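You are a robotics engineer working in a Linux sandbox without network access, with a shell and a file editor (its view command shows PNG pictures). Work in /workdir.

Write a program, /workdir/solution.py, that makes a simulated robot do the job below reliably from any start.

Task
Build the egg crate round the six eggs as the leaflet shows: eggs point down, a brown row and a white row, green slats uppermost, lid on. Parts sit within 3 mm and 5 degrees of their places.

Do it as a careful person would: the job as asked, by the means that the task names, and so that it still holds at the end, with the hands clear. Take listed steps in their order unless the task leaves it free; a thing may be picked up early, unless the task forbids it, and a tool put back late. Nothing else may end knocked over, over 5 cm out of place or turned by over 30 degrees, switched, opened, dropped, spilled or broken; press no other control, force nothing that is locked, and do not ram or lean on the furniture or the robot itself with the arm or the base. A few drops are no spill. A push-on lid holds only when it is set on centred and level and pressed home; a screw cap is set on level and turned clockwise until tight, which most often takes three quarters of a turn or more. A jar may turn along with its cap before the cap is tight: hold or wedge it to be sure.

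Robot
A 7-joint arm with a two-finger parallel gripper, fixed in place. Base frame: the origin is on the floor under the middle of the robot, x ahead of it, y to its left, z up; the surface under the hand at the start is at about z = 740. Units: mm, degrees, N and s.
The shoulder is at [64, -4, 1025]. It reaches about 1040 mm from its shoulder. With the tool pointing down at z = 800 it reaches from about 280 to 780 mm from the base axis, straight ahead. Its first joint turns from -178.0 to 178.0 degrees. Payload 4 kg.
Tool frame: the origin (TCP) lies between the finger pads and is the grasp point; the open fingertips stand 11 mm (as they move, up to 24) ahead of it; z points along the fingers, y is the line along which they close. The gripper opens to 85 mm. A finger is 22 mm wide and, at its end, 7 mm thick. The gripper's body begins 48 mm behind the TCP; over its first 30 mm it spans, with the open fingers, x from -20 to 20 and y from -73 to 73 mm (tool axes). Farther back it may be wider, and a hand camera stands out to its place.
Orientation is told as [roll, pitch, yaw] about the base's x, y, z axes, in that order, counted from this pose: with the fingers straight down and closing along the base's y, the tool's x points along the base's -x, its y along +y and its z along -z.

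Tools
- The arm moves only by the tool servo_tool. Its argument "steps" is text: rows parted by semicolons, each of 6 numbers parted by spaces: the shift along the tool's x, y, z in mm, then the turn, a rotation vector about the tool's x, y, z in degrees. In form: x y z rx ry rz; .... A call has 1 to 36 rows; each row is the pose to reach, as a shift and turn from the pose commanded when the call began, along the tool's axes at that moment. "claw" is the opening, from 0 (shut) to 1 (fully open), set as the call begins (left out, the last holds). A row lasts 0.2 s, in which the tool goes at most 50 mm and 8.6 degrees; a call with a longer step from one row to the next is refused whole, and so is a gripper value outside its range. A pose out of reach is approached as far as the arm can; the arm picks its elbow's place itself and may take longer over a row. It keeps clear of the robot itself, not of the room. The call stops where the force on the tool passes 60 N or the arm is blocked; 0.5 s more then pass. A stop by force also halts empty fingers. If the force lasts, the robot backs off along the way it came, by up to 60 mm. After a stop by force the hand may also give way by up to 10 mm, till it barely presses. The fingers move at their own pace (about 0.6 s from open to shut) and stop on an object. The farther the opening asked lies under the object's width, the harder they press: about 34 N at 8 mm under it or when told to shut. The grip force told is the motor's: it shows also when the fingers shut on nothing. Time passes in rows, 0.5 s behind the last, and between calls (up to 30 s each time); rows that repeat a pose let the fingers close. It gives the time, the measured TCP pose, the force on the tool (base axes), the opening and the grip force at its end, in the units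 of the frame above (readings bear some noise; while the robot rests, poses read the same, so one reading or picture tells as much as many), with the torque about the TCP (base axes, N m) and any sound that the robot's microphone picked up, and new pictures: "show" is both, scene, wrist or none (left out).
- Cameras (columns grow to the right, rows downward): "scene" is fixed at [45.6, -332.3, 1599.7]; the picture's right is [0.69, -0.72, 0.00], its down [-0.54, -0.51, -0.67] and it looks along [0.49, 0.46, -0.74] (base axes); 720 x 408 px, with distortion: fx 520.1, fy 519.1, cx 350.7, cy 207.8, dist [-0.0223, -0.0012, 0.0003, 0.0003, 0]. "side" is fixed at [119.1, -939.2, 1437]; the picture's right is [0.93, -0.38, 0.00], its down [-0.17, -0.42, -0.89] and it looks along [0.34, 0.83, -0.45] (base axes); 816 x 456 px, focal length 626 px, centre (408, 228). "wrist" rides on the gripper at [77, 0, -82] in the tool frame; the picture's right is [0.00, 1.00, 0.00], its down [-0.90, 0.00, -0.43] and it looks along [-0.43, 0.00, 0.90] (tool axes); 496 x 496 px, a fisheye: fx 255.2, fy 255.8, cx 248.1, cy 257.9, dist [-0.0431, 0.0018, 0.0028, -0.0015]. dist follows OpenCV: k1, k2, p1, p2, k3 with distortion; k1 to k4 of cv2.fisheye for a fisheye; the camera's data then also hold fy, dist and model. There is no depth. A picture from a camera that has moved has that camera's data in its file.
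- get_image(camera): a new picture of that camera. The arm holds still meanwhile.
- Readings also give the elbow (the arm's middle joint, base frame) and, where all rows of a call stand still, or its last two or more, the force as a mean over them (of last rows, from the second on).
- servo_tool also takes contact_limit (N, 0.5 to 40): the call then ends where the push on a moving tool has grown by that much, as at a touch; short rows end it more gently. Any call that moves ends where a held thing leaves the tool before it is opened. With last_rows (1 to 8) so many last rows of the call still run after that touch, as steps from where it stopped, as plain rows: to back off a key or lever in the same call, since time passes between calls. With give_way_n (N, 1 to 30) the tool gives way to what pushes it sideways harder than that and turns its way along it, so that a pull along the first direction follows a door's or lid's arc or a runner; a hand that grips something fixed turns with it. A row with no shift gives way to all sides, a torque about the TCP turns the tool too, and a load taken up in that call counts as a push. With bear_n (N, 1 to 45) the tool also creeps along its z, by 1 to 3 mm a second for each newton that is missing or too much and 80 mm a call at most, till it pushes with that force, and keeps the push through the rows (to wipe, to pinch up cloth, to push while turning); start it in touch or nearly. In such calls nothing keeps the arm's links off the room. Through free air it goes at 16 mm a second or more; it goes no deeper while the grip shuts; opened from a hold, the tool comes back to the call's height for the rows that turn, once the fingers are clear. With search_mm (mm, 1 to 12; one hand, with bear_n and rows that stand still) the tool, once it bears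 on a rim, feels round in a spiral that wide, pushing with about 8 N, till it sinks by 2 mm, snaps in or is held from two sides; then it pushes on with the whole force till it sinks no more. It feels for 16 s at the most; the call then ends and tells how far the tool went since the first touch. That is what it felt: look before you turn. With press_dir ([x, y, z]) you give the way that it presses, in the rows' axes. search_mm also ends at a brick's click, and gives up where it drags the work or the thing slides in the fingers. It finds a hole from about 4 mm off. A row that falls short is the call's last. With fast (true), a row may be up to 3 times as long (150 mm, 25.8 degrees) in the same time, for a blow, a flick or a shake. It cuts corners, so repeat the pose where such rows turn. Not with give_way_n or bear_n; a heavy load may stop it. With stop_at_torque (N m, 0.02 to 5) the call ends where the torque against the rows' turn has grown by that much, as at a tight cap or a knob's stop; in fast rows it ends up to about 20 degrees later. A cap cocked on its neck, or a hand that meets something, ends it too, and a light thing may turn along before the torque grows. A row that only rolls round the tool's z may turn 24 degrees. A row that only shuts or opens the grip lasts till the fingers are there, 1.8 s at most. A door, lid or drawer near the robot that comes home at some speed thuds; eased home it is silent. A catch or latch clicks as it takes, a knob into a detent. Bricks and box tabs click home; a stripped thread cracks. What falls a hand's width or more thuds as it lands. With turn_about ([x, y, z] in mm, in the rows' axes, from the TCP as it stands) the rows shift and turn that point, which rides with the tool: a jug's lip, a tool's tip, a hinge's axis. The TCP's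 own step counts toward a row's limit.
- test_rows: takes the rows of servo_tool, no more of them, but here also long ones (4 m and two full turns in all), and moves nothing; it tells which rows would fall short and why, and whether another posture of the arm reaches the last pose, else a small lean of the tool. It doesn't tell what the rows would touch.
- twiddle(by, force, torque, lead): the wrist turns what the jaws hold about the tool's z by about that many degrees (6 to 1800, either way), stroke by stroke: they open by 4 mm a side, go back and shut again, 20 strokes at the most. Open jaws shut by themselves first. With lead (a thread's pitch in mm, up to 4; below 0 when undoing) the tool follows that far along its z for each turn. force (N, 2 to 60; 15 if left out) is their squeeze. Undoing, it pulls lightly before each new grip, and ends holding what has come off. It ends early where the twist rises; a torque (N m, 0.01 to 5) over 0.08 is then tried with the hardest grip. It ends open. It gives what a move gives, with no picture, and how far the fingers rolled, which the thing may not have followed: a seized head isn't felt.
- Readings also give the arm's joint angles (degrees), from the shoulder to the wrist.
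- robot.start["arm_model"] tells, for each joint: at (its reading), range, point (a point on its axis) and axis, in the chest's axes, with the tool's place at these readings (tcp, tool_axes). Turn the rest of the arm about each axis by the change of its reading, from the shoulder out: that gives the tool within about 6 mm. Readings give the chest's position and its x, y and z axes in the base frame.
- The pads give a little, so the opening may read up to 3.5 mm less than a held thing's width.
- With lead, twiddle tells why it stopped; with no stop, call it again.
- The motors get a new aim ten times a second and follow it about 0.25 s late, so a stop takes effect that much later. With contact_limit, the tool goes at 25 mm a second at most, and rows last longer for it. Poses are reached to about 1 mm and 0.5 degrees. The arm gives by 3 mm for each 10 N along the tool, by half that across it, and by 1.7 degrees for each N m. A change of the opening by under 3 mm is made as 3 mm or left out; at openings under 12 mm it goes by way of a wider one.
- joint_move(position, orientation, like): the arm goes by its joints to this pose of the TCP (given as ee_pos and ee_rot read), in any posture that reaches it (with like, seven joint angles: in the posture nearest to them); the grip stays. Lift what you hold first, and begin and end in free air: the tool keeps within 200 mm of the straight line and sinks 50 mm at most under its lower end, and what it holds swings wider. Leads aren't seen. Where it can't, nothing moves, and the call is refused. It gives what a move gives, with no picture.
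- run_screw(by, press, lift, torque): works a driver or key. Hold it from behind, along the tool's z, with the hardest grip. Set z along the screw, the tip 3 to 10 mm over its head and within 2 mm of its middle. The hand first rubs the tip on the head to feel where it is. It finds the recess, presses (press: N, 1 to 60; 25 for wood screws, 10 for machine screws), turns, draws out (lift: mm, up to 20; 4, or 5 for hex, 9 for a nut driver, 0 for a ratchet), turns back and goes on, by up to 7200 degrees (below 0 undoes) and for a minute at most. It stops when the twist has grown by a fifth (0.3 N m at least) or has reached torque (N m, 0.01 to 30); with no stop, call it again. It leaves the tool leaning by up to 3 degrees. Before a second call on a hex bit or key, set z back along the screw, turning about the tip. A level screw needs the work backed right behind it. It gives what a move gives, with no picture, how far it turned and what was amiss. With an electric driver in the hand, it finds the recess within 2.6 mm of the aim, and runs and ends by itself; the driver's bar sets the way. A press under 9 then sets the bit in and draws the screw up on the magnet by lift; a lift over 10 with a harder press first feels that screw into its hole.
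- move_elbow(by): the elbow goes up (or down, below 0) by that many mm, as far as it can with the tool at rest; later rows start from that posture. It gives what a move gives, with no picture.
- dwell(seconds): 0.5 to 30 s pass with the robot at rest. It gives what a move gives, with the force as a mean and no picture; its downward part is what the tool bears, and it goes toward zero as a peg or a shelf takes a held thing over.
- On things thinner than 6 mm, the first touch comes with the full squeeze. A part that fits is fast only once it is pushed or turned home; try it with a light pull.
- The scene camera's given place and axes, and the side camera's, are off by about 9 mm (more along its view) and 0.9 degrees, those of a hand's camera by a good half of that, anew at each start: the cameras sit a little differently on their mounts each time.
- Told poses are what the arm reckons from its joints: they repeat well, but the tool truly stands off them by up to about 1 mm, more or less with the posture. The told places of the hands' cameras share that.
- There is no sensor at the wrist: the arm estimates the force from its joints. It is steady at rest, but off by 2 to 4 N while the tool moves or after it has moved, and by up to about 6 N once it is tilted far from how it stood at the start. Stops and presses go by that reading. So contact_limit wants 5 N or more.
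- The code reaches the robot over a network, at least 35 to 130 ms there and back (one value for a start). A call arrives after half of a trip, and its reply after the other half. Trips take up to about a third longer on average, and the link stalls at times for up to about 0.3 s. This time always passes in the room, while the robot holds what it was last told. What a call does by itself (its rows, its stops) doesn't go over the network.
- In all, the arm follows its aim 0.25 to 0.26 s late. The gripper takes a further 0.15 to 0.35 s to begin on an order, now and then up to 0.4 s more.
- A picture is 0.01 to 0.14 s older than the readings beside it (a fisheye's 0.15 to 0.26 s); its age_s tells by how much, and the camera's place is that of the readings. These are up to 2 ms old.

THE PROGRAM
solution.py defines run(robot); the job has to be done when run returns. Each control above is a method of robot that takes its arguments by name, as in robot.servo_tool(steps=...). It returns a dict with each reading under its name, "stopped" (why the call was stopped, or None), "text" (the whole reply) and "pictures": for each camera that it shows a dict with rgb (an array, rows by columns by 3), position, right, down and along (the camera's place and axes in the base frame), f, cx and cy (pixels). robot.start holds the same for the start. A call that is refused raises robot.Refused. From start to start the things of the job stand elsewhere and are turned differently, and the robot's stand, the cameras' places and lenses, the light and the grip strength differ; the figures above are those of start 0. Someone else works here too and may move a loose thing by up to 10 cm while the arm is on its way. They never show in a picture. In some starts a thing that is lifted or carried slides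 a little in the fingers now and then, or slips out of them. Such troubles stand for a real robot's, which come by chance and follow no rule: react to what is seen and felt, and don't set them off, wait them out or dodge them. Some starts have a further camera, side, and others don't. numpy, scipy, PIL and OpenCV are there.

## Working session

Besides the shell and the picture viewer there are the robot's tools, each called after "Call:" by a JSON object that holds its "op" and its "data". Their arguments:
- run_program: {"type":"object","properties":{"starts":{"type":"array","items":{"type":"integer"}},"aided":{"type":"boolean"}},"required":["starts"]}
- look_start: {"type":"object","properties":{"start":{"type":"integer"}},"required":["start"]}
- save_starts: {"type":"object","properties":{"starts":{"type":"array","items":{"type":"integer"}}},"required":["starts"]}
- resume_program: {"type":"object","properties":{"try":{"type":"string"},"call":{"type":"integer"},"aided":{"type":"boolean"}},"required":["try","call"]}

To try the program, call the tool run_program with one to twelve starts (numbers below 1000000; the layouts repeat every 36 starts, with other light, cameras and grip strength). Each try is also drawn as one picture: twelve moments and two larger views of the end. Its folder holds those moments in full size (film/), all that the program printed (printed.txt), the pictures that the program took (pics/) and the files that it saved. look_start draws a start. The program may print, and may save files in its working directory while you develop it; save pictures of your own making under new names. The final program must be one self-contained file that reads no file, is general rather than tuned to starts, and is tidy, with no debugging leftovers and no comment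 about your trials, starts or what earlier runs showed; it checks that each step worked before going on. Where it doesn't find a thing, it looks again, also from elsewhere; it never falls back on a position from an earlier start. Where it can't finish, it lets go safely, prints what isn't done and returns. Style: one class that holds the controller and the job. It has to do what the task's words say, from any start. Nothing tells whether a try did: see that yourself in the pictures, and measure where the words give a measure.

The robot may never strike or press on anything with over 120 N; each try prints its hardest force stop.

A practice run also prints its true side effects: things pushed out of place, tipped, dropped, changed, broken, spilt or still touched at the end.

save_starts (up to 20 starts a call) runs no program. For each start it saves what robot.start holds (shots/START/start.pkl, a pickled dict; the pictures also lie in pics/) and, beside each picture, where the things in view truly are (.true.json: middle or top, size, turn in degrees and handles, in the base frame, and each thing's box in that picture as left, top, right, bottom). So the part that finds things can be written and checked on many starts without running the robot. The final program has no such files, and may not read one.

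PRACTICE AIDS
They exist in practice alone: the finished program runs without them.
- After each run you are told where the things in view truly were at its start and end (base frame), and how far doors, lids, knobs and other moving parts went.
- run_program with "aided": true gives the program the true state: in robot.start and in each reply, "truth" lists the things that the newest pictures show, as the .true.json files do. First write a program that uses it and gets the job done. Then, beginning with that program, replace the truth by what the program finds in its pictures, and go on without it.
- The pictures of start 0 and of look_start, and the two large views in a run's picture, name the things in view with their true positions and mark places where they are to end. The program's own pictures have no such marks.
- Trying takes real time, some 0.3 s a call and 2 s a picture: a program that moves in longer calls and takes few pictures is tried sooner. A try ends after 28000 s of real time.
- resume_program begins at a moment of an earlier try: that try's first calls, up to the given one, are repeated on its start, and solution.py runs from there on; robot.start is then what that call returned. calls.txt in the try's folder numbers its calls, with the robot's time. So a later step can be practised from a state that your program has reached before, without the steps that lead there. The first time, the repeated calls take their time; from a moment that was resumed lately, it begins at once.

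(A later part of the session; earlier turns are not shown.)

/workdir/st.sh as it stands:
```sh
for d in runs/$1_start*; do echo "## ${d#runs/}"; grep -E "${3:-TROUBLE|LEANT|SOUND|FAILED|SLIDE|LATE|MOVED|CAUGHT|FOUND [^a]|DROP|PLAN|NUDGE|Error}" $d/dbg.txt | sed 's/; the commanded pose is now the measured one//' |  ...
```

```bash
cd /workdir && cat src/a_core.py | sed -n 1,432p
```

```text
"""Builds the egg crate: dividers, eggs, plain slats, green slats, lid.

Everything is found with the hand camera, by fitting the edges of box models
to its pictures. Lengths are in mm, angles in degrees, poses are 4 x 4 matrices.
"""
from contextlib import suppress
from functools import lru_cache
from itertools import chain, product
from types import SimpleNamespace as Record

import cv2
import numpy as np
from numpy.linalg import inv
from scipy.optimize import least_squares
from scipy.spatial import KDTree
from scipy.spatial.transform import Rotation


# ---------------------------------------------------------------- poses


def shift(x=0.0, y=0.0, z=0.0):
    pose = np.eye(4)
    pose[:3, 3] = x, y, z
    return pose


def turn(x=0.0, y=0.0, z=0.0):
    """The pose of a rotation vector."""
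    pose = np.eye(4)
    pose[:3, :3] = cv2.Rodrigues(np.radians([float(x), float(y), float(z)]))[0]
    return pose


def step_pose(six):
    return shift(*six[:3]) @ turn(*six[3:])


def step_between(a, b):
    """The shift and rotation vector, in a's axes, that lead from a to b."""
    d = inv(a) @ b
    return np.r_[d[:3, 3], Rotation.from_matrix(d[:3, :3]).as_rotvec(degrees=True)]


def rows_between(a, b, length, angle):
    """Poses that lead from a to b in equal steps of this length and angle at most."""
    step = step_between(a, b)
    count = int(np.ceil(max(norm(step[:3]) / length, norm(step[3:]) / angle, 1)))
    return [a @ step_pose(step * i / count) for i in range(1, count + 1)]


def carry(pose, points):
    return np.asarray(points, float) @ pose[:3, :3].T + pose[:3, 3]


def heading(pose):
    return np.degrees(np.arctan2(pose[1, 0], pose[0, 0]))


def tilt(pose):
    return np.degrees(np.arccos(np.clip(pose[2, 2], -1, 1)))


def wrap(angle, period=360.0):
    return (angle + period / 2) % period - period / 2


def norm(vectors):
    return np.linalg.norm(vectors, axis=-1)


def apart(points, distance, count):
    """The first few of the points that lie this far from each other."""
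    chosen = []
    while len(points) and len(chosen) < count:
        chosen.append(points[0])
        points = points[norm(points - points[0]) > distance]
    return chosen


# ---------------------------------------------------------------- models

# How the top of a box looks against what lies beside it. BLANK has no edges;
# SHELL differs in hue above all, FAINT in hue or in brightness.
BLANK, ANY, LIGHT, DARK, GREEN, SHELL, FAINT = range(7)


def mirrored(rows, axes=(0, 1)):
    """Boxes (x0, x1, y0, y1, z0, z1, tone) together with their mirror images."""
    rows = [list(row) for row in rows]
    for axis in axes:
        i = 2 * axis
        rows += [r[:i] + [-r[i + 1], -r[i]] + r[i + 2:] for r in rows if r[i] != -r[i + 1]]
    return rows


def make_model(rows, rings=(), spacing=4.0):
    """Points on the outer edges of a set of boxes and on rings (x, y, z, radius, tone).

    Each point has its tangent, the level direction away from the face that it
    bounds (out) and that face's tone. A ring bounds a hole, or with a negative
    radius a disc.
    """
    rows = np.array(rows, float).reshape(-1, 7)
    low, high = rows[:, 0:6:2], rows[:, 1:6:2]
    axes = np.eye(3)
    found = []
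    for lo, hi, tone in zip(low, high, rows[:, 6]):
        for a, s, t in product(range(3), (-1, 1), (-1, 1)):
            b, c = ((1, 2), (0, 2), (0, 1))[a]
            length = hi[a] - lo[a]
            if tone == BLANK or length < 3:
                continue
            n = max(2, round(length / spacing))
            p = np.tile(lo, (n, 1))
            p[:, a] += length * (np.arange(n) + 0.5) / n
            p[:, b], p[:, c] = (lo, hi)[s > 0][b], (lo, hi)[t > 0][c]
            for i, j in ((1, 1), (1, -1), (-1, 1)):
                probe = (p + 0.2 * (i * s * axes[b] + j * t * axes[c]))[:, None]
                p = p[~((probe > low - 0.01) & (probe < high + 0.01)).all(2).any(1)]
            top = c == 2 and t > 0
            found += [np.r_[q, axes[a], s * axes[b], t * axes[c], tone if top else ANY, top] for q in p]
    for x, y, z, radius, tone in rings:
        n = max(10, round(2 * np.pi * abs(radius) / spacing))
        for angle in 2 * np.pi * np.arange(n) / n:
            r = np.array([np.cos(angle), np.sin(angle), 0])
            found.append(np.r_[[x, y, z] + radius * r, -r[1], r[0], 0, -r, axes[2], tone, True])
    found = np.array(found).reshape(-1, 14)
    return Record(low=low, high=high, points=found[:, 0:3], tangent=found[:, 3:6], out=found[:, 6:9],
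                  up=found[:, 9:12], tone=found[:, 12].astype(int), top=found[:, 13] > 0)


def some_edges(model, keep):
    return Record(**{k: v if k in ('low', 'high') else v[keep] for k, v in vars(model).items()})


def toned(model, tone):
    """The model with this tone on all edges but those of eggs."""
    return Record(**{**vars(model), 'tone': np.where(model.tone == SHELL, SHELL, tone)})


def joined(members):
    """One model made of several (model, pose), which are turned by right angles only."""
    moved = []
    for model, pose in members:
        ends = carry(pose, model.low), carry(pose, model.high)
        axes = {name: getattr(model, name) @ pose[:3, :3].T for name in ('tangent', 'out', 'up')}
        moved.append({**vars(model), **axes, 'points': carry(pose, model.points),
                      'low': np.minimum(*ends), 'high': np.maximum(*ends)})
    return Record(**{name: np.concatenate([m[name] for m in moved]) for name in moved[0]})


def tipped(model, pose, tone):
    """The edges of a model at this pose that bound it as seen from above."""
    out, up = model.out @ pose[:3, :3].T, model.up @ pose[:3, :3].T
    out, up = (np.where(out[:, 2:] > up[:, 2:], a, b) for a, b in ((up, out), (out, up)))
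    points = carry(pose, model.points)
    points[:, 2] = 3 * np.round(points[:, 2] / 3)
    return Record(points=points, out=out, top=(up[:, 2] > 0.3) & (out[:, 2] < 0.3), tone=np.full(len(out), tone))


def bulk(model):
    """The box round a model."""
    return Record(low=model.low.min(0, keepdims=True), high=model.high.max(0, keepdims=True))


def corners(model):
    return np.concatenate([np.where(upper, model.high, model.low) for upper in product((False, True), repeat=3)])


def meet(first, second, pose):
    """Whether two models run into each other, with the second at this pose in the first."""
    for model, other, placed in (first, second, pose), (second, first, inv(pose)):
        points = carry(placed, np.r_[other.points, corners(other)])
        points = points[((points > model.low.min(0)) & (points < model.high.max(0))).all(1)][:, None]
        if ((points > model.low) & (points < model.high)).all(2).any():
            return True
    return False


def hidden(points, eye, solids):
    """Which points are hidden from the eye by the solids, given as (model, pose)."""
    out = np.zeros(len(points), bool)
    for model, pose in solids:
        back = inv(pose)
        start = carry(back, points)[:, None]
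        ray = carry(back, eye) - start + 1e-9
        a, b = (model.low - start) / ray, (model.high - start) / ray
        enter, leave = np.minimum(a, b).max(2), np.maximum(a, b).min(2)
        out |= ((enter < leave) & (leave > 0) & (enter < 1)).any(1)
    return out


# ---------------------------------------------------------------- pictures


def project(view, points):
    """Pixels of points given in the fisheye camera's axes."""
    r = np.hypot(points[..., 0], points[..., 1]) + 1e-9
    t = np.arctan2(r, points[..., 2])
    k, s = view.dist, t * t
    bent = t * (1 + s * (k[0] + s * (k[1] + s * (k[2] + s * k[3]))))
    return points[..., :2] * (bent / r)[..., None] * view.focal + view.centre


def table_points(view, camera, height, every):
    """Where the rays through every so many pixels meet the table."""
    pixels = np.moveaxis(np.indices(view.mask.shape)[::-1, ::every, ::every], 0, -1) + (every - 1) / 2
    flat = cv2.fisheye.undistortPoints((pixels - view.centre) / view.focal, np.eye(3), view.dist)
    rays = np.dstack([flat, np.ones(flat.shape[:2])]) @ camera[:3, :3].T
    return camera[:3, 3] + rays * (height - camera[2, 3]) / np.minimum(rays[..., 2:], -0.01)


def sample(image, pixels):
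    return cv2.remap(image, pixels.astype(np.float32), None, cv2.INTER_LINEAR)


def in_lens(view, pixels, margin):
    size = np.array(view.mask.shape[::-1])
    return norm(pixels - size / 2) < size.min() / 2 - margin


def in_picture(view, pixels, margin=6):
    """Which pixels lie in the lens's circle and are not masked."""
    column, row = (np.clip(pixels[..., i] + 0.5, 0, n - 1).astype(int) for i, n in enumerate(view.mask.shape[::-1]))
    return in_lens(view, pixels, margin) & (view.mask[row, column] > 0)


def contrast(change, mean, tone):
    """The strength of an edge, from the colour change toward a face of this tone and the mean colour."""
    level = mean.mean(-1) + 15
    light = change.mean(-1) / level
    share = change / (mean + 15)
    green = share[..., 1] - share[..., 0]
    either = np.sqrt(light ** 2 + green ** 2)
    if tone == GREEN:
        return np.maximum(1.5 * green, 0.3 * either * (light > 0))
    if tone in (SHELL, FAINT):
        hue = np.sqrt((0.5 * light) ** 2 + (3 * green) ** 2 + (share[..., 2] - share[..., 1]) ** 2)
        return hue if tone == SHELL else np.maximum(hue, either)
    return either if tone == ANY else either * ((light > 0) == (tone == LIGHT))


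def edge_tracks(view, model, in_camera, solids, reach):
    """For the model's visible edge points, the edge strength along a short track across the edge."""
    points = carry(in_camera, model.points)
    pixels = project(view, points)
    along = project(view, carry(in_camera, model.points + 0.1 * model.tangent)) - pixels
    scale = norm(along)
    along /= scale[:, None] + 1e-9
    across = along[:, ::-1] * [1, -1]
    outward = project(view, carry(in_camera, model.points + 0.1 * model.out)) - pixels
    across *= np.where((across * outward).sum(1) > 0, -1, 1)[:, None]
    lifted = carry(in_camera, model.points + 0.15 * (model.out + model.up))
    keep = in_picture(view, pixels, reach + 3) & (scale > 0.03 * view.focal[0] / norm(points))
    keep[keep] = ~hidden(lifted[keep], np.zeros(3), [(model, in_camera)] + solids)
    index = np.flatnonzero(keep)
    offsets = np.arange(-reach - 1, reach + 1.1, 0.5)
    strength = np.zeros((len(index), len(offsets) - 2))
    if len(index):
        track = pixels[index, None] + offsets[:, None] * across[index, None]
        colour = sum(sample(view.image, track + s * along[index, None]) for s in (-1, 0, 1)) / 3
        change, mean = colour[:, 2:] - colour[:, :-2], (colour[:, 2:] + colour[:, :-2]) / 2
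        mean = (mean + mean.mean(1, keepdims=True)) / 2
        for tone in set(model.tone[index]):
            rows = model.tone[index] == tone
            strength[rows] = contrast(change[rows], mean[rows], tone)
    return Record(view=view, index=index, points=model.points[index], pixels=pixels[index],
                  across=across[index], offsets=offsets[1:-1], strength=strength)


def best_edges(tracks, spread):
    """For each track the offset of the likeliest edge, and how much it is to be trusted."""
    s = tracks.strength
    mid, left, right = s[:, 1:-1], s[:, :-2], s[:, 2:]
    offsets = tracks.offsets[1:-1]
    peak = (mid >= left) & (mid > right)
    merit = peak * np.tanh(mid / 0.25) * np.exp(-0.5 * (offsets / spread) ** 2)
    rows, best = np.arange(len(s)), merit.argmax(1)
    a, b, c = left[rows, best], mid[rows, best], right[rows, best]
    offset = offsets[best] + 0.25 * (a - c) / np.minimum(a - 2 * b + c, -1e-9) * peak[rows, best]
    return offset, np.clip((b - 0.025) / 0.08, 0, 1) * peak[rows, best]


def fit(scene, looseness, spreads=(3, 2, 1.5, 1, 1)):
    """Fits numbers so that model edges lie on picture edges.

    scene(numbers) lists (view, model, pose in the camera, solids in the camera);
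    looseness says how far each number may be expected to lie from zero. Returns
    the numbers, the share of the visible edge points that found an edge, and
    their count.
    """
    looseness = np.array(looseness, float)
    numbers = np.zeros(len(looseness))
    for spread in spreads:
        tracks = [edge_tracks(*entry, reach=int(2 * spread + 1)) for entry in scene(numbers)]
        edges = [best_edges(t, spread) for t in tracks]
        target, trust = (np.concatenate(column) for column in zip(*edges))

        def offsets(x):
            return np.concatenate([((project(t.view, carry(entry[2], t.points)) - t.pixels) * t.across).sum(1)
                                   for t, entry in zip(tracks, scene(x))])

        slope = np.array([offsets(numbers + 0.01 * e) / 0.01 for e in np.eye(len(numbers))]).T
        change = np.zeros(len(numbers))
        for scale in (1.0, 0.6, 0.4, 0.4):
            weight = trust / (1 + ((target - slope @ change) / (scale * spread)) ** 2) ** 2
            normal = (slope.T * weight) @ slope + np.diag(looseness ** -2)
            change = np.linalg.solve(normal, (slope.T * weight) @ target - numbers / looseness ** 2)
        numbers = numbers + change
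    hits = trust * (np.abs(target - slope @ change) < 0.8)
    return Record(numbers=numbers, share=hits.sum() / max(len(hits), 1), count=len(hits))


def end_offset(views, part, in_camera):
    """How much farther along its length a held part lies than its pose says, by the end under the camera."""
    half, side, top = part.model.high.max(0)
    offsets = np.arange(-14, 14.05, 0.1)
    middle, run = np.linspace(1 - side, side - 1, 5), np.linspace(1, 4, 7)

    def edge(view, along, across, step):
        points = np.stack(np.broadcast_arrays(offsets[:, None] - half + along, across, top), -1)
        a, b = (sample(view.image, project(view, carry(in_camera, points + s * np.array(step)))) for s in (1, -1))
        return np.tanh(contrast(a - b, (a + b) / 2, FAINT) / 0.25).mean(1)

    # Across the top there is an edge at the end and at a slat's ear; the side edges go no farther than the end.
    marks = [(1, 0, middle, (0.6, 0, 0)), (0 if part.notched else 0.7, EAR, middle, (0.6, 0, 0))]
    marks += [(0.25 * way, way * run, y, (0, 0.8, 0)) for way in (1, -1) for y in (side, -side)]
    score = np.mean([sum(weight * edge(view, *mark) for weight, *mark in marks) for view in views], 0)
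    return offsets[(score - 0.004 * abs(offsets)).argmax()]


def search(shots, models, guess, span, swing, cell):
    """Slides and turns models over the table; returns the best score and pose of each.

    shots lists (view, camera pose, solids that hide the table in it). The
    pictures are laid flat at each height at which a model has top edges.
    """
    half = int(span / cell) + 1
    radius = max(norm(model.points[:, :2]).max() for model in models)
    margin = int(radius / cell) + 2
    line = np.arange(-half - margin, half + margin + 1) * cell
    grid = np.stack(np.meshgrid(guess[0, 3] + line, guess[1, 3] + line, [0.0], indexing='ij'), -1)[:, :, 0]
    layers, maps = {}, {}

    def layer(height):
        if height not in layers:
            layers[height] = []
            points = grid + [0, 0, guess[2, 3] + height]
            for view, camera, solids in shots:
                local = carry(inv(camera), points)
                pixels = project(view, local)
                flat = cv2.GaussianBlur(sample(view.image, pixels), (0, 0), 0.6)
                coarse = points[::4, ::4]
                free = ~hidden(coarse.reshape(-1, 3), camera[:3, 3], solids).reshape(coarse.shape[:2])
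                free = np.kron(free, np.ones((4, 4), bool))[:len(line), :len(line)]
                clear = cv2.erode((in_picture(view, pixels) & free).astype(np.uint8), None)
                weight = clear * (norm(local) / 300) ** -4
                layers[height].append((flat, np.gradient(flat, axis=(0, 1)), weight.astype(np.float32)))
        return layers[height]

    def evidence(height, sector, tone):
        if (height, sector, tone) not in maps:
            angle = sector * np.pi / 8
            total, weights = 0, 1e-6
            for flat, (dx, dy), weight in layer(height):
                change = -np.float32(np.cos(angle)) * dx - np.float32(np.sin(angle)) * dy
                sideways = np.float32(np.sin(angle)) * dx - np.float32(np.cos(angle)) * dy
                clutter = contrast(sideways, flat, FAINT if tone == FAINT else ANY)
                strength = contrast(change, flat, tone) - 0.7 * clutter
                total = total + weight * np.tanh(np.maximum(strength, 0) / 0.12)
                weights = weights + weight
            mean = (total / weights).astype(np.float32)
            maps[height, sector, tone] = mean - cv2.blur(mean, (15, 15))
        return maps[height, sector, tone]

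    def best_shift(model, yaw):
        spin = turn(z=heading(guess) + yaw)
        cells = np.rint(carry(spin, model.points)[:, :2] / cell).astype(int) + margin
        out = carry(spin, model.out)
        sectors = np.rint(np.arctan2(out[:, 1], out[:, 0]) * 8 / np.pi).astype(int) % 16
        score = np.zeros((size, size), np.float32)
        for (i, j), height, sector, tone in zip(cells, model.points[:, 2], sectors, model.tone):
            score += evidence(height, sector, tone)[i:i + size, j:j + size]
        i, j = np.unravel_index(score.argmax(), score.shape)
        place = guess[:3, 3] + [(i - half) * cell, (j - half) * cell, 0]
        return Record(score=score[i, j] / len(cells), pose=shift(*place) @ spin)

    size = 2 * half + 1
    step = np.degrees(1.5 * cell / radius)
    yaws = step * np.arange(-(swing // step), swing // step + 1)
    most = 300 if len(models) == 1 else 60
    models = [some_edges(model, np.flatnonzero(model.top)[::max(1, model.top.sum() // most)]) for model in models]
    return [max((best_shift(model, yaw) for yaw in yaws), key=lambda found: found.score) for model in models]


def tint(colours):
    logs = np.log(colours + 10)
    return logs - logs.mean(-1, keepdims=True)


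def egg_likeness(shots, points, colour):
    """For points in space, how much the pictures show a blob of an egg's size and this colour there."""
    around = np.radians(np.arange(0, 360, 20))
    ring = np.stack([np.cos(around), np.sin(around)], -1)
    total, weights = 0, 1e-6
    for view, camera, solids in shots:
        local = carry(inv(camera), points)
        pixels, scale = project(view, local), view.focal[0] / norm(local)
        image = cv2.GaussianBlur(view.image, (0, 0), 1)
        inner, outer = (sample(image, pixels[:, None] + r * scale[:, None, None] * ring) for r in (15, 31))
        alike = np.exp(-(norm(tint(inner) - tint(colour)) / 0.2) ** 2)
        marks = alike * np.tanh(contrast(inner - outer, (inner + outer) / 2, SHELL) / 0.25)
        weight = in_lens(view, pixels, 20) * ~hidden(points, camera[:3, 3], solids) * scale ** 2
        total, weights = total + weight * (marks.mean(1) - marks.std(1) / 2), weights + weight
    return total / (weights + 0.1)


def greenness(shots, points):
    """For rows of points in space, how green they are in the picture that shows them least so."""
    least, count = np.inf, 0
    for view, camera, solids in shots:
        pixels = project(view, carry(inv(camera), points))
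        colour = sample(cv2.GaussianBlur(view.image, (0, 0), 2), pixels)
        covered = hidden(points.reshape(-1, 3), camera[:3, 3], solids).reshape(points.shape[:2])
        seen = in_lens(view, pixels, 6) & ~covered
        least = np.minimum(least, np.where(seen, (colour[..., 1] - colour[..., 0]) / (colour.mean(-1) + 15), np.inf))
        count = count + seen
    return np.where(count > 1, least, -1)
```

```bash
cd /workdir && cat src/b_models.py; ls runs | tail -8; sh st.sh 040 150 'TROUBLE|LEANT|FAILED|FOUND [^a]|DROP|PLAN|^OK' | head -120
```

```text
# ---------------------------------------------------------------- the kit
# Each thing's origin lies in the middle of its underside, x along its length.

TABLE, TABLE_DEPTH = 740.0, 555.0  # its height, and how far it extends in front of the leaflet at least
TABLE_MIDDLE, TABLE_SPAN = (620, 280), 560  # the square that is searched
GROOVE, FLOOR, LID_SEAT, POST_TOP, PEG_TOP = 6.0, 18.0, 79.5, 79.7, 93.0
CELLS = [(x, y) for y in (-28, 28) for x in (-56, 0, 56)]
PEGS = [(x, y) for x in (-90.5, 90.5) for y in (-62.5, 62.5)]
NESTS = [(x, y) for x in (-76, 0, 76) for y in (-38, 38)]
RACK_FLOOR, RACK_PITCH = 8.0, 44.0
EGG_FOOT, EGG_RADIUS, EGG_MIDDLE, EGG_WAIST, EGG_HEIGHT = 8.0, 21.5, 28.0, 33.0, 56.5
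EGG_PIVOT = 19.5  # an egg in a hole tilts about the point this far above its tip
SLAT_HEIGHT, EAR, LID_THICKNESS, HANDLE_TOP = 30.0, 15.0, 8.0, 32.0
ACROSS = turn(z=-90)

FRAME = make_model(mirrored([
    (-98, 98, -70, 70, 0, GROOVE, ANY),
    (-98, 98, 56, 70, GROOVE, FLOOR, LIGHT), (84, 98, -56, 56, GROOVE, FLOOR, LIGHT),
    (-25.7, 25.7, 2.3, 56, GROOVE, FLOOR, LIGHT), (30.3, 84, 2.3, 56, GROOVE, FLOOR, LIGHT),
    (83, 98, 55, 70, FLOOR, POST_TOP, ANY), (78, 83, 63.5, 70, FLOOR, POST_TOP, ANY),
    (91.5, 98, 50, 55, FLOOR, POST_TOP, ANY), (78, 84.5, 50, 55, FLOOR, POST_TOP, ANY),
    (78, 83, 55, 56.5, FLOOR, POST_TOP, ANY), (87.5, 93.5, 59.5, 65.5, POST_TOP, PEG_TOP, BLANK),
]), [(x, y, FLOOR, 15, LIGHT) for x, y in CELLS])

LID = make_model([(-102, 102, -74, 74, 0, LID_THICKNESS, ANY), (-45, 45, -8, 8, LID_THICKNESS, 27, GREEN),
                  (-42, 42, -5, 5, 27, HANDLE_TOP, BLANK)], [(x, y, LID_THICKNESS, 3.2, LIGHT) for x, y in PEGS])

TRAY = make_model([(-104, 104, -64, 64, 0, FLOOR, ANY)], [(x, y, FLOOR, 15, LIGHT) for x, y in NESTS])

EGG = make_model([(-22, 22, -12, 12, 14, 48, BLANK), (-12, 12, -22, 22, 14, 48, BLANK),
                  (-18, 18, -18, 18, 10, 50, BLANK), (-11, 11, -11, 11, 0, 57, BLANK)],
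                 [(0, 0, EGG_WAIST, -EGG_RADIUS, SHELL)])

# The leaflet leans back from its lower edge, which is all that is looked for; steps stand in for the rest.
LEAFLET = make_model([(-217, 217, 0, 1, -1, 0, LIGHT)]
                     + [(-230, 230, y + 0.5, 150, 0, 1.73 * (y + 15), BLANK) for y in range(0, 150, 15)])

LONG_DIVIDER = make_model(mirrored([(-83, 83, -2, 2, 0, 14, LIGHT), (-25.5, 25.5, -2, 2, 14, 28, LIGHT),
                                    (30.5, 83, -2, 2, 14, 28, LIGHT)]), spacing=2)

CROSS_DIVIDER = make_model(mirrored([(-55, 55, -2, 2, 14, 28, LIGHT), (2.5, 55, -2, 2, 0, 14, LIGHT)]), spacing=2)


def slat_model(length, tone):
    ear = length / 2 - EAR
    return make_model(mirrored([(-ear, ear, -3, 3, 4, 26, tone), (ear, length / 2, -3, 3, 0, SLAT_HEIGHT, tone)]),
                      spacing=2)


def rack_model(length, slots):
    """A rack; its origin lies under the first slot, and the others follow along y."""
    half, end = length / 2, RACK_PITCH * (slots - 1) + 14
    pegs = [(half - 18, half, y - 9.5, y + 9.5, RACK_FLOOR, 20, BLANK) for y in RACK_PITCH * np.arange(slots)]
    return make_model(mirrored([(-half, half, -14, end, 0, RACK_FLOOR, DARK), (half, half + 2, -14, end, 0, 21, BLANK),
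                                (half + 2, half + 8.3, -14, end, 0, 20.4, DARK)] + pegs, (0,)))


def rack_slot(number):
    return shift(0, RACK_PITCH * number, RACK_FLOOR)


@lru_cache(None)
def egg_shell():
    """Points all over an egg that stands on its point, and their normals."""
    up, around = (np.ravel(a) for a in np.meshgrid(np.radians(range(-90, 91, 3)), np.radians(range(0, 360, 4))))
    sphere = np.stack([np.cos(up) * np.cos(around), np.cos(up) * np.sin(around), np.sin(up)], -1)
    axes = np.array([(EGG_RADIUS, EGG_RADIUS, EGG_HEIGHT - EGG_WAIST if angle > 0 else EGG_WAIST) for angle in up])
    return sphere * axes + [0, 0, EGG_WAIST], sphere / axes / norm(sphere / axes)[:, None]


def egg_outline(eye):
    """The outline of an egg, seen from an eye given in the egg's axes."""
    points, normals = egg_shell()
    sight = [0, 0, EGG_WAIST] - eye
    sideways = np.linalg.svd([sight])[2][1:]
    around = np.radians(np.arange(0, 360, 6))
    flat = (points - eye) @ sideways.T / ((points - eye) @ sight)[:, None]
    outermost = (flat @ [np.cos(around), np.sin(around)]).argmax(0)
    points, normals = points[outermost], normals[outermost]
    tangent = np.cross(normals, eye - points)
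    low = np.array([(-19, -7, 28), (-7, -19, 28), (-14, -14, 26), (-11, -11, 15), (-6, -6, 5)], float)
    high = np.array([(19, 7, 38), (7, 19, 38), (14, 14, 39), (11, 11, 47), (6, 6, 53)], float)
    return Record(low=low, high=high, points=points, tangent=tangent / norm(tangent)[:, None], out=normals,
                  up=0 * normals, tone=np.full(len(points), SHELL), top=np.ones(len(points), bool))


# ---------------------------------------------------------------- the robot

DOWN = np.diag([-1.0, 1.0, -1.0, 1.0])
SHOULDER = np.array([60.0, 0.0, 1025.0])
UPPER_ARM, FOREARM, WRIST_TO_TCP = 420.8, 314.3, 309.0
FULL_OPENING = 85.0
FOLDED, REACH = 280.0, 724.0  # the least and the most from the shoulder to the wrist
RIGHTMOST, LEFTMOST = -280.0, 835.0  # between these the wrist is over the table, clear of what stands beside it
TRAVEL_HEIGHT, HIGH = 150.0, 220.0  # at the second, a part on end is clear of everything
APPROACH = 25.0


def tip_length(opening):
    """How far the fingertips stand ahead of the TCP."""
    return np.sqrt(57.15 ** 2 - (opening / 2 - 5.2) ** 2) - 33.15


@lru_cache(None)
def hand_model(opening):
    """The fingers, the gripper's body and the camera, in the tool's axes."""
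    w, tip = opening / 2, tip_length(opening)
    return make_model(mirrored([
        (-11.5, 11.5, w, w + 8, tip - 40, tip + 0.5, ANY), (-14.5, 14.5, w, w + 15, tip - 50, tip - 9, ANY),
        (-20, 20, 0, w + 30, -50, tip - 42, ANY), (-20, 20, 0, 64 + w / 4, -80, -36, ANY),
        (-40, 40, -45, 45, -160, -80, ANY), (40, 100, -25, 25, -160, -100, ANY)], (1,)), spacing=8)


def to_wrist(tool):
    """The way from the shoulder to the wrist, with the tool at this pose."""
    return carry(tool, [0, 0, -WRIST_TO_TCP]) - SHOULDER


def stretch(tool):
    return norm(to_wrist(tool))


def within_reach(tool):
    """The pose, moved toward the robot or away from it as far as is needed to reach it."""
    x, y, z = to_wrist(tool)
    radius = np.sqrt(max(np.clip(stretch(tool), FOLDED, REACH) ** 2 - z ** 2, 0))
    return shift(*turn(z=bearing(tool))[:3, 0] * (radius - np.hypot(x, y))) @ tool


def tool_yaw(tool):
    return np.degrees(np.arctan2(-tool[0, 1], tool[1, 1]))


def bearing(tool):
    x, y, _ = to_wrist(tool)
    return np.degrees(np.arctan2(y, x))


def wrist_roll(tool):
    """About where the last joint stands; it cannot pass from one end of this range to the other."""
    return wrap(tool_yaw(tool) - bearing(tool) + 180)


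def strain(tool):
    """How near the arm comes to a limit with the tool at this pose and the elbow up; 1 is at the limit."""
    _, side, height = to_wrist(tool)
    length = stretch(tool)
    if tool[2, 2] > -0.45 or not FOLDED < length < REACH or not RIGHTMOST < side < LEFTMOST:
        return np.inf
    slope = np.arccos(height / length)
    slope += np.arccos((length ** 2 + FOREARM ** 2 - UPPER_ARM ** 2) / (2 * length * FOREARM))
    wrist = inv(turn(z=bearing(tool)) @ turn(y=np.degrees(slope))) @ tool @ turn(z=180)
    twist, bend, roll = Rotation.from_matrix(wrist[:3, :3]).as_euler('ZYZ', degrees=True)
    return max(abs(length - 510) / 210, abs(twist) / 100, abs(bend - 59) / 49, abs(roll) / 160,
               abs(wrist_roll(tool)) / 140, abs(roll + wrist_roll(tool)) / 120, (1 + tool[2, 2]) / 0.55)


def grip_pose(along, height, lean, opening):
    """The tool in a thing's axes, with its fingertips at this place; it leans toward the thing's +x."""
    return shift(along, 0, height) @ DOWN @ turn(y=lean) @ shift(z=-tip_length(opening))


# ---------------------------------------------------------------- fallen things


def turned(thing, pose, rotation):
    """The pose of a thing, turned about its middle."""
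    middle = shift(z=EGG_MIDDLE if thing.model is EGG else thing.pivot)
    return pose @ middle @ rotation @ inv(middle)


def tilted_about_y(pose):
    """The same pose of an egg, with its y axis level."""
    x, y = pose[:2, 2]
    return shift(*pose[:3, 3]) @ turn(z=np.degrees(np.arctan2(y, x))) @ turn(y=tilt(pose))


def matches(thing, pose, goal):
    """Whether a thing at this pose stands as at the goal, either way round. An egg may lean in its hole."""
    half, most = (0, 55) if thing.model is EGG else (thing.model.high[:, 0].max(), 18)
    ends = np.array([(-half, 0, thing.pivot), (half, 0, thing.pivot)])
    off = min(norm(carry(pose, ends) - carry(goal, order)).max() for order in (ends, ends[::-1]))
    return off < 4.5 and tilt(pose) < most


def part_grips(part):
    """All grips on a slat or divider, by its faces or by its edges, in its own axes."""
    grips = []
    places = [along for along in (-42, -12, 12, 42) if abs(along) < part.model.high[:, 0].max() - 27]
    for side, facing, lean, along in product(range(0, 360, 90), (0, 180), range(-45, 46, 15), places):
        by_edges = side % 180 > 0
        width = 2 * (part.top - part.pivot) if by_edges else part.width
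        depths = (9, 5, part.width / 2) if by_edges else (6, 0, -5)
        corner = 11 * np.sign(lean) * np.cos(np.radians(lean)), 11 * np.sin(np.radians(abs(lean)))
        for (shallow, depth), (tight, room) in product(enumerate(depths), enumerate((18, 9))):
            tool = (shift(along, 0, part.pivot) @ turn(x=side) @ turn(z=facing)
                    @ grip_pose(-corner[0], corner[1] - depth, lean, width))
            grips.append(Record(tool=tool, width=width, opening=width + room, by_edges=by_edges, free=None,
                                drawback=0.15 * shallow + 0.3 * tight + abs(along) / 150))
    return grips


def egg_grips(pose):
    """All grips with level fingers on an egg at this pose, in its own axes. Those square to its axis are best."""
    grips = []
    shell = egg_shell()[0]
    for yaw, lean in product(range(0, 360, 15), range(-60, 61, 10)):
        axes = inv(pose) @ turn(z=heading(pose @ turn(z=90)) + yaw) @ DOWN @ turn(y=lean)
        axes[:3, 3] = 0
        across = shell @ axes[:3, 1]
        middle, width = (shell[across.argmax()] + shell[across.argmin()]) / 2, np.ptp(across)
        for (shallow, depth), (tight, room) in product(enumerate((10, 4)), enumerate((16, 8))):
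            tool = shift(*middle) @ axes @ shift(z=depth - tip_length(width))
            grips.append(Record(tool=tool, width=width, opening=width + room, by_edges=False, free=None,
                                drawback=0.15 * shallow + 0.3 * tight + (width - 2 * EGG_RADIUS) / 10))
    return grips
039_start156
039_start162
039_start164
039_start167
040_start110
040_start114
040_start131
040_start144
## 040_start110
DROP brown egg [ 746. -101.  786.] 103.8
FOUND brown egg drop1 0.92/137 [752. -87. 777.] tilt 47 pitch -47 | err [ 1.2  0.3 -0. ] tilt 45 t 125.6
OK brown egg 197.7
DROP brown egg [679. -50. 781.] 214.0
FOUND brown egg drop2 0.87/123 [679. -50. 787.] tilt 4 pitch 4 | err [ 0.3 -0.1  0.6] tilt 0 t 235.5
PLAN faces w 43/59 (yaw -178 tilt 10 cam 0.2 strain 0.34) -> (yaw 132 tilt 14 cam 0.2 strain 0.35) [676. -69. 748.] up [0. 0. 1.] t 245.9
FOUND brown egg drop3 0.99/135 [676. -69. 776.] tilt 6 pitch 6 | err [0.7 0.4 1.5] tilt 8 t 287.9
OK brown egg 329.5
DROP brown egg [ 815. -123.  802.] 343.8
FOUND brown egg drop4 0.93/180 [835. -30. 763.] tilt 99 pitch 27 | err [ 1.  -0.6  1.3] tilt 103 t 378.4
PLAN faces w 47/63 (yaw -122 tilt 30 cam 0.5 strain 0.95) -> (yaw -167 tilt 23 cam 0.4 strain 0.67) [842. -97. 777.] up [-1.  0.  0.] t 387.0
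FOUND brown egg drop5 0.90/156 [ 821. -115.  775.] tilt 88 pitch -88 | err [ 0.1 -1.   0.3] tilt 86 t 433.2
PLAN faces w 43/59 (yaw 40 tilt 30 cam -0.5 strain 0.86) -> (yaw 132 tilt 58 cam 0.8 strain 0.93) [ 821. -116.  749.] up [0. 0. 1.] t 444.3
FOUND brown egg drop6 0.84/125 [ 820. -117.  777.] tilt 5 pitch 1 | err [ 0.5 -1.   1.8] tilt 6 t 500.6
OK brown egg 544.0
DROP white egg [ 650. -154.  803.] 559.6
FOUND white egg drop7 0.83/149 [ 656. -136.  777.] tilt 47 pitch -42 | err [ 1.  -0.1 -0.3] tilt 52 t 580.4
TROUBLE white egg it does not stay upright 704.1 [653.8, -142.3, 832.3]
FAILED the white egg could not be set in
DROP white egg [ 715. -159.  786.] 1544.0
FOUND white egg drop8 0.91/166 [ 715. -161.  787.] tilt 1 pitch -1 | err [69.3  8.1 11. ] tilt 64 t 1566.0
PLAN faces w 43/59 (yaw -158 tilt 20 cam 0.3 strain 0.40) -> (yaw 126 tilt 20 cam 0.3 strain 0.44) [ 719. -185.  748.] up [0. 0. 1.] t 1576.9
FOUND white egg drop9 0.97/144 [ 719. -186.  776.] tilt 11 pitch 10 | err [ 73.5 -16.7   0.4] tilt 64 t 1623.3
OK white egg 1664.5
DROP white egg [ 784. -186.  776.] 1678.5
FOUND white egg drop10 0.96/158 [ 789. -194.  776.] tilt 42 pitch -35 | err [143.3 -23.5   0.2] tilt 64 t 1701.1
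TROUBLE white egg it does not stay upright 1818.5 [790.2, -201.5, 830.9]
TROUBLE white egg it is out of reach 2254.7 [862.9, -265.0, 865.0]
TROUBLE white egg it is out of reach 2274.0 [836.1, -259.8, 865.3]
TROUBLE white egg it is out of reach 2292.9 [835.6, -260.3, 865.4]
FAILED the white egg could not be set in
## 040_start114
DROP brown egg [ 719. -114.  787.] 105.7
FOUND brown egg drop1 0.40/156 [699. -61. 784.] tilt 65 pitch -64 | err [-7.2 -2.1 23.1] tilt 73 t 128.3
FOUND brown egg drop2 0.09/122 [776. 322. 759.] tilt 8 pitch -3 | err [ 69.6 381.   -2.2] tilt 73 t 152.5
FOUND brown egg drop3 0.16/136 [732. 108. 801.] tilt 111 pitch -23 | err [ 26.4 166.8  40.1] tilt 73 t 163.7
FOUND brown egg drop4 0.15/144 [740. 270. 790.] tilt 39 pitch 23 | err [ 33.9 329.1  29.4] tilt 73 t 174.2
FOUND brown egg drop5 0.09/123 [776. 323. 765.] tilt 174 pitch -1 | err [ 69.7 381.7   3.5] tilt 73 t 196.1
FOUND brown egg drop6 0.84/156 [706. -60. 761.] tilt 73 pitch -65 | err [-0.2 -1.3  0. ] tilt 73 t 208.3
PLAN faces w 43/59 (yaw 37 tilt 10 cam -0.2 strain 0.96) -> (yaw 99 tilt 63 cam 0.9 strain 1.00) [ 705. -113.  748.] up [0. 0. 1.] t 217.9
FOUND brown egg drop7 0.98/144 [ 703. -111.  776.] tilt 7 pitch 2 | err [-0.2 -1.3  1.4] tilt 8 t 272.5
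OK brown egg 318.5
DROP brown egg [ 552. -126.  779.] 334.8
FOUND brown egg drop8 0.99/142 [ 554. -137.  776.] tilt 8 pitch 6 | err [-0.3 -0.3  1.4] tilt 6 t 357.6
OK brown egg 411.2
DROP brown egg [ 614. -126.  774.] 425.4
FOUND brown egg drop9 0.93/169 [632. -66. 763.] tilt 102 pitch -67 | err [ 0.6 -1.1  0.9] tilt 103 t 447.1
PLAN faces w 43/51 (yaw 171 tilt nan cam -0.0 strain 0.35) -> (yaw 129 tilt 12 cam 0.2 strain 0.41) [ 612. -103.  776.] up [-1.  0.  0.] t 457.7
FOUND brown egg drop10 0.94/161 [ 630. -123.  775.] tilt 83 pitch -76 | err [ 0.  -0.7  0.1] tilt 85 t 499.9
PLAN faces w 43/59 (yaw 133 tilt 20 cam -0.3 strain 0.82) -> (yaw 69 tilt 63 cam 0.9 strain 0.99) [ 630. -124.  748.] up [0. 0. 1.] t 510.4
FOUND brown egg drop11 0.95/145 [ 630. -124.  776.] tilt 6 pitch -6 | err [-0.2 -0.4  0.4] tilt 3 t 561.9
OK brown egg 606.1
DROP white egg [ 566. -236.  778.] 621.8
FOUND white egg drop12 0.89/161 [ 566. -236.  787.] tilt 2 pitch 1 | err [-0.7 -1.3  1.1] tilt 0 t 645.2
PLAN faces w 43/59 (yaw 161 tilt 0 cam -0.0 strain 0.26) -> (yaw 129 tilt 2 cam 0.0 strain 0.26) [ 567. -212.  748.] up [0. 0. 1.] t 656.0
FOUND white egg drop13 0.95/142 [ 566. -213.  777.] tilt 4 pitch 4 | err [-0.2 -1.1  0.9] tilt 5 t 698.9
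TROUBLE white egg it has slipped out of the fingers 727.0 [565.3, -211.6, 862.8]
FOUND white egg drop14 0.84/148 [ 564. -211.  776.] tilt 86 pitch -75 | err [-0.5 -0.4  0.7] tilt 86 t 747.4
PLAN faces w 43/59 (yaw -119 tilt 20 cam -0.3 strain 0.52) -> (yaw -171 tilt 16 cam -0.3 strain 0.54) [ 594. -208.  776.] up [-1.  0.  0.] t 759.6
FOUND white egg drop15 0.89/158 [ 566. -215.  776.] tilt 83 pitch 30 | err [-0.6 -1.   0.7] tilt 84 t 804.9
PLAN faces w 43/59 (yaw -167 tilt 30 cam 0.5 strain 0.74) -> (yaw -81 tilt 53 cam -0.8 strain 0.77) [ 567. -212.  748.] up [0. 0. 1.] t 815.5
FOUND white egg drop16 0.91/146 [ 565. -212.  776.] tilt 6 pitch -5 | err [-0.5 -0.3  0.8] tilt 2 t 869.6
OK white egg 924.8
DROP white egg [ 648. -187.  778.] 938.5
FOUND white egg drop17 0.98/134 [ 640. -205.  777.] tilt 27 pitch -27 | err [  12.2 -385.9    1.8] tilt 0 t 959.9
OK white egg 1016.1
DROP white egg [ 701. -184.  784.] 1030.0
FOUND white egg drop18 0.97/159 [ 712. -186.  776.] tilt 42 pitch -37 | err [  83.6 -367.2    0.9] tilt 0 t 1052.5
TROUBLE white egg it does not stay upright 1182.8 [719.7, -192.2, 831.4]
TROUBLE white egg the arm stopped in row 8: the force on the tool passed its limit at 60 N (the readings are from after the stop) 1444.5 [719.5, -193.
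TROUBLE white egg it does not stay upright 1584.1 [724.4, -196.3, 832.6]
TROUBLE white egg the arm stopped in row 4: the force on the tool passed its limit at 60 N (the readings are from after the stop) 1889.1 [723.7, -196.
FAILED the white egg could not be set in
## 040_start131
DROP brown egg [ 531. -186.  790.] 102.3
FOUND brown egg drop1 0.88/146 [ 555. -152.  780.] tilt 97 pitch -75 | err [ 0.7 -0.3 -0.1] tilt 103 t 123.7
PLAN faces w 43/59 (yaw -139 tilt 20 cam -0.3 strain 0.38) -> (yaw -144 tilt 13 cam -0.2 strain 0.36) [ 519. -193.  776.] up [-1.  0.  0.] t 135.9
FOUND brown egg drop2 0.88/169 [ 540. -178.  776.] tilt 97 pitch 32 | err [0.6 0.1 1. ] tilt 91 t 178.6
PLAN faces w 43/59 (yaw -146 tilt 20 cam -0.3 strain 0.37) -> (yaw -144 tilt 13 cam -0.2 strain 0.36) [ 519. -193.  776.] up [-1.  0.  0.] t 191.5
FOUND brown egg drop3 0.81/157 [ 542. -178.  776.] tilt 92 pitch -88 | err [-0.2  0.2  0.9] tilt 84 t 234.9
PLAN faces w 44/60 (yaw 51 tilt 40 cam 0.6 strain 0.91) -> (yaw -54 tilt 54 cam -0.8 strain 0.99) [ 542. -177.  748.] up [0. 0. 1.] t 246.4
FOUND brown egg drop4 0.88/146 [ 541. -176.  776.] tilt 4 pitch 1 | err [ 0.2 -0.3  0.9] tilt 9 t 317.0
OK brown egg 362.8
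DROP brown egg [672. -97. 803.] 378.7
FOUND brown egg drop5 0.86/144 [598. -42. 762.] tilt 79 pitch 46 | err [ 0.4 -0.8  1.1] tilt 83 t 410.9
PLAN faces w 43/59 (yaw -175 tilt 0 cam 0.0 strain 0.25) -> (yaw 96 tilt 11 cam -0.2 strain 0.60) [662. -60. 776.] up [-1.  0.  0.] t 418.5
FOUND brown egg drop6 0.85/150 [665. -87. 775.] tilt 83 pitch 35 | err [ 0.2 -0.8  0.3] tilt 83 t 462.7
PLAN faces w 44/60 (yaw 112 tilt 30 cam -0.5 strain 0.95) -> (yaw 98 tilt 55 cam 0.8 strain 0.76) [665. -87. 748.] up [0. 0. 1.] t 473.0
FOUND brown egg drop7 0.96/124 [664. -87. 776.] tilt 4 pitch -2 | err [ 0.5 -0.2  0.6] tilt 1 t 520.3
OK brown egg 549.5
DROP brown egg [ 591. -122.  789.] 563.1
FOUND brown egg drop8 0.92/177 [ 641. -123.  779.] tilt 82 pitch -80 | err [ 0.3 -1.1  0.3] tilt 83 t 583.0
PLAN faces w 43/59 (yaw 139 tilt 20 cam -0.3 strain 0.90) -> (yaw 67 tilt 62 cam 0.9 strain 0.97) [ 604. -133.  748.] up [0. 0. 1.] t 592.4
FOUND brown egg drop9 0.94/154 [ 603. -133.  776.] tilt 5 pitch -5 | err [-0.3 -0.2 -0.1] tilt 2 t 641.7
OK brown egg 685.5
DROP white egg [ 598. -221.  783.] 700.8
FOUND white egg drop10 0.87/150 [ 598. -222.  787.] tilt 3 pitch 2 | err [ 0.2 -0.3  1.1] tilt 0 t 721.5
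PLAN faces w 43/59 (yaw 172 tilt 0 cam -0.0 strain 0.38) -> (yaw 127 tilt 3 cam 0.0 strain 0.30) [ 588. -240.  748.] up [0. 0. 1.] t 731.6
FOUND white egg drop11 0.88/130 [ 587. -240.  776.] tilt 4 pitch -0 | err [0.4 0.3 1.1] tilt 1 t 777.8
OK white egg 820.2
DROP white egg [ 637. -183.  799.] 833.6
FOUND white egg drop12 0.91/180 [ 696. -295.  762.] tilt 85 pitch -77 | err [ 114.4 -469.9  -13.2] tilt 0 t 868.0
PLAN faces w 44/60 (yaw 130 tilt 40 cam 0.6 strain 0.90) -> (yaw -115 tilt 46 cam -0.7 strain 0.58) [ 649. -194.  748.] up [0. 0. 1.] t 875.2
FOUND white egg drop13 0.94/139 [ 648. -195.  776.] tilt 12 pitch -3 | err [  66.3 -369.8    1.2] tilt 0 t 929.9
OK white egg 995.0
DROP white egg [ 723. -144.  778.] 1009.0
FOUND white egg drop14 0.89/158 [ 705. -153.  776.] tilt 28 pitch -28 | err [ 122.7 -328.     0.8] tilt 0 t 1031.5
OK white egg 1099.3
## 040_start144
DROP brown egg [ 513. -166.  789.] 100.0
FOUND brown egg drop1 0.95/165 [ 501. -149.  776.] tilt 59 pitch -58 | err [0.2 0.6 0. ] tilt 62 t 120.1
PLAN faces w 43/59 (yaw 101 tilt 20 cam 0.3 strain 0.68) -> (yaw -121 tilt 39 cam -0.6 strain 0.41) [ 503. -154.  749.] up [0. 0. 1.] t 131.6
FOUND brown egg drop2 0.88/151 [ 502. -155.  776.] tilt 4 pitch -4 | err [-0.3  0.4  0.8] tilt 5 t 183.9
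OK brown egg 228.1
DROP brown egg [ 570. -101.  775.] 245.0
FOUND brown egg drop3 0.94/152 [ 566. -124.  777.] tilt 47 pitch -47 | err [ 0.3 -0.1  1.4] tilt 49 t 264.7
TROUBLE brown egg it does not stay upright 387.7 [569.5, -115.0, 832.5]
FAILED the brown egg could not be set in
DROP brown egg [659. -75. 801.] 1242.9
```

```bash
cd /workdir && for s in 110 114 131 144; do echo "## $s"; grep -E "^ROLL|^DROP|^OK|LEANT" runs/040_start$s/dbg.txt | awk '/^ROLL/{printf "%.0f ", $NF; next} /^OK/{print "OK"; next} /^DROP/{printf "\nD: "; next} {print}' | cut -c1-150 | grep -v '^$' ; done; grep -h -E "^ROLL" runs/03[789]_*/dbg.txt | awk '{printf "%.0f\n", $NF}' | sort -n | uniq -c | tr '\n' ';'
```

```text
## 110
D: 45 33 17 OK
D: 7 OK
D: 6 OK
D: 48 50 49 48 48 48 47 46 46 44 45 45 44 44 43 44 43 44 45 43 44 42 42 43 43 42 43 42 46 43 43 44 43 43 43 43 43 43 43 44 42 43 42 43 42 44 43 43 43 
D: 3 OK
D: 43 41 41 40 39 39 38 38 39 41 39 43 38 42 44 40 40 38 39 42 42 41 39 30 25 24 31 37 27 27 27 29 30 28 26 29 32 32 31 28 38 38 
## 114
D: 7 OK
D: 5 3 OK
D: 3 OK
D: 5 4 2 OK
D: 27 11 OK
D: 39 42 40 42 41 42 41 40 41 39 41 41 40 41 40 42 42 41 41 41 41 39 43 42 41 41 41 41 41 41 40 41 41 40 42 41 41 41 40 41 41 41 41 41 41 41 41 41 41 
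## 131
D: 10 OK
D: OK
D: 3 OK
D: 2 OK
D: 7 2 2 OK
D: 32 24 11 OK
## 144
D: 6 OK
D: 45 35 37 37 37 36 36 36 36 35 36 35 34 35 35 35 34 35 34 35 37 35 33 35 35 34 35 35 33 35 34 35 34 34 34 33 32 35 34 33 33 34 34 34 33 32 33 33 32 
D: 6 OK
D: 44 38 40 38 42 42 42 42 41 41 42 42 42 42 42 41 42 42 42 41 42 40 42 42 42 42 42 40 42 41 41 42 42 42 42 42 41 42 41 42 41 42 42 42 42 42 43 42 42 
D: 4 OK
19 13 
D: 15 OK
     28 2;     16 3;     16 4;      6 5;      2 6;      3 7;      4 8;      2 9;      3 10;      1 16;      1 22;
```

```bash
cd /workdir && grep -n -B7 -A1 "STOPPED.*60 N" runs/040_start114/dbg.txt | cut -c1-200
```

```text
2413-LEFT white egg [  0.    -0.     0.05 -48.68  31.21 151.38] |41.3| 0.66 60
2414-   IN brown egg 0.1 -29.0 35.8 t4; brown egg 55.8 -28.6 35.8 t0; brown egg -55.8 -28.4 35.8 t0; white egg -56.2 27.3 36.8 t1
2415-ROLL white egg 41.28
2416-GRIP white egg 6 -135.0
2417-move [ 715.84 -190.76  859.73] 163 err [-0.24  0.1   0.2   0.    0.15 -0.09] st 666 t 1438.0
2418-move [ 715.36 -190.53  829.78] 163 err [ 0.01  0.15  0.69  0.    0.12 -0.08] st 660 t 1439.3
2419-  on top [ 0.44  0.4   2.24  0.01  0.2  -0.08] [0.7, 0.3, 2.7] 0.44
2420:STOPPED stopped in row 8: the force on the tool passed its limit at 60 N (the readings are from after the stop); the commanded pose is now the measured one [719.5, -193.1, 823.3] [0.1, 0.7, -0.7]
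2421-TROUBLE white egg the arm stopped in row 8: the force on the tool passed its limit at 60 N (the readings are from after the stop); the commanded pose is now the measured one 1444.5 [719.5, -193.1
--
2823-LEFT white egg [  0.    -0.     0.05 -47.95  30.98 151.98] |40.7| 0.68 60
2824-   IN brown egg -0.0 -29.1 35.8 t4; brown egg 55.7 -28.7 35.8 t0; brown egg -55.9 -28.5 35.8 t0; white egg -56.3 27.2 36.8 t1
2825-ROLL white egg 40.66
2826-GRIP white egg 6 -135.0
2827-move [ 722.49 -195.61  860.17] 163 err [-0.72 -0.12  0.6  -0.12 -0.06 -0.07] st 674 t 1883.5
2828-move [ 722.02 -195.44  830.17] 163 err [-0.07 -0.45  0.16 -0.1  -0.05 -0.16] st 668 t 1884.7
2829-  on top [ 0.24 -0.38  2.5  -0.09  0.1  -0.12] [-1.5, 0.9, 1.5] 0.03
2830:STOPPED stopped in row 4: the force on the tool passed its limit at 60 N (the readings are from after the stop); the commanded pose is now the measured one [723.7, -196.1, 823.3] [-0.4, 0.5, -0.5
2831-TROUBLE white egg the arm stopped in row 4: the force on the tool passed its limit at 60 N (the readings are from after the stop); the commanded pose is now the measured one 1889.1 [723.7, -196.1
```

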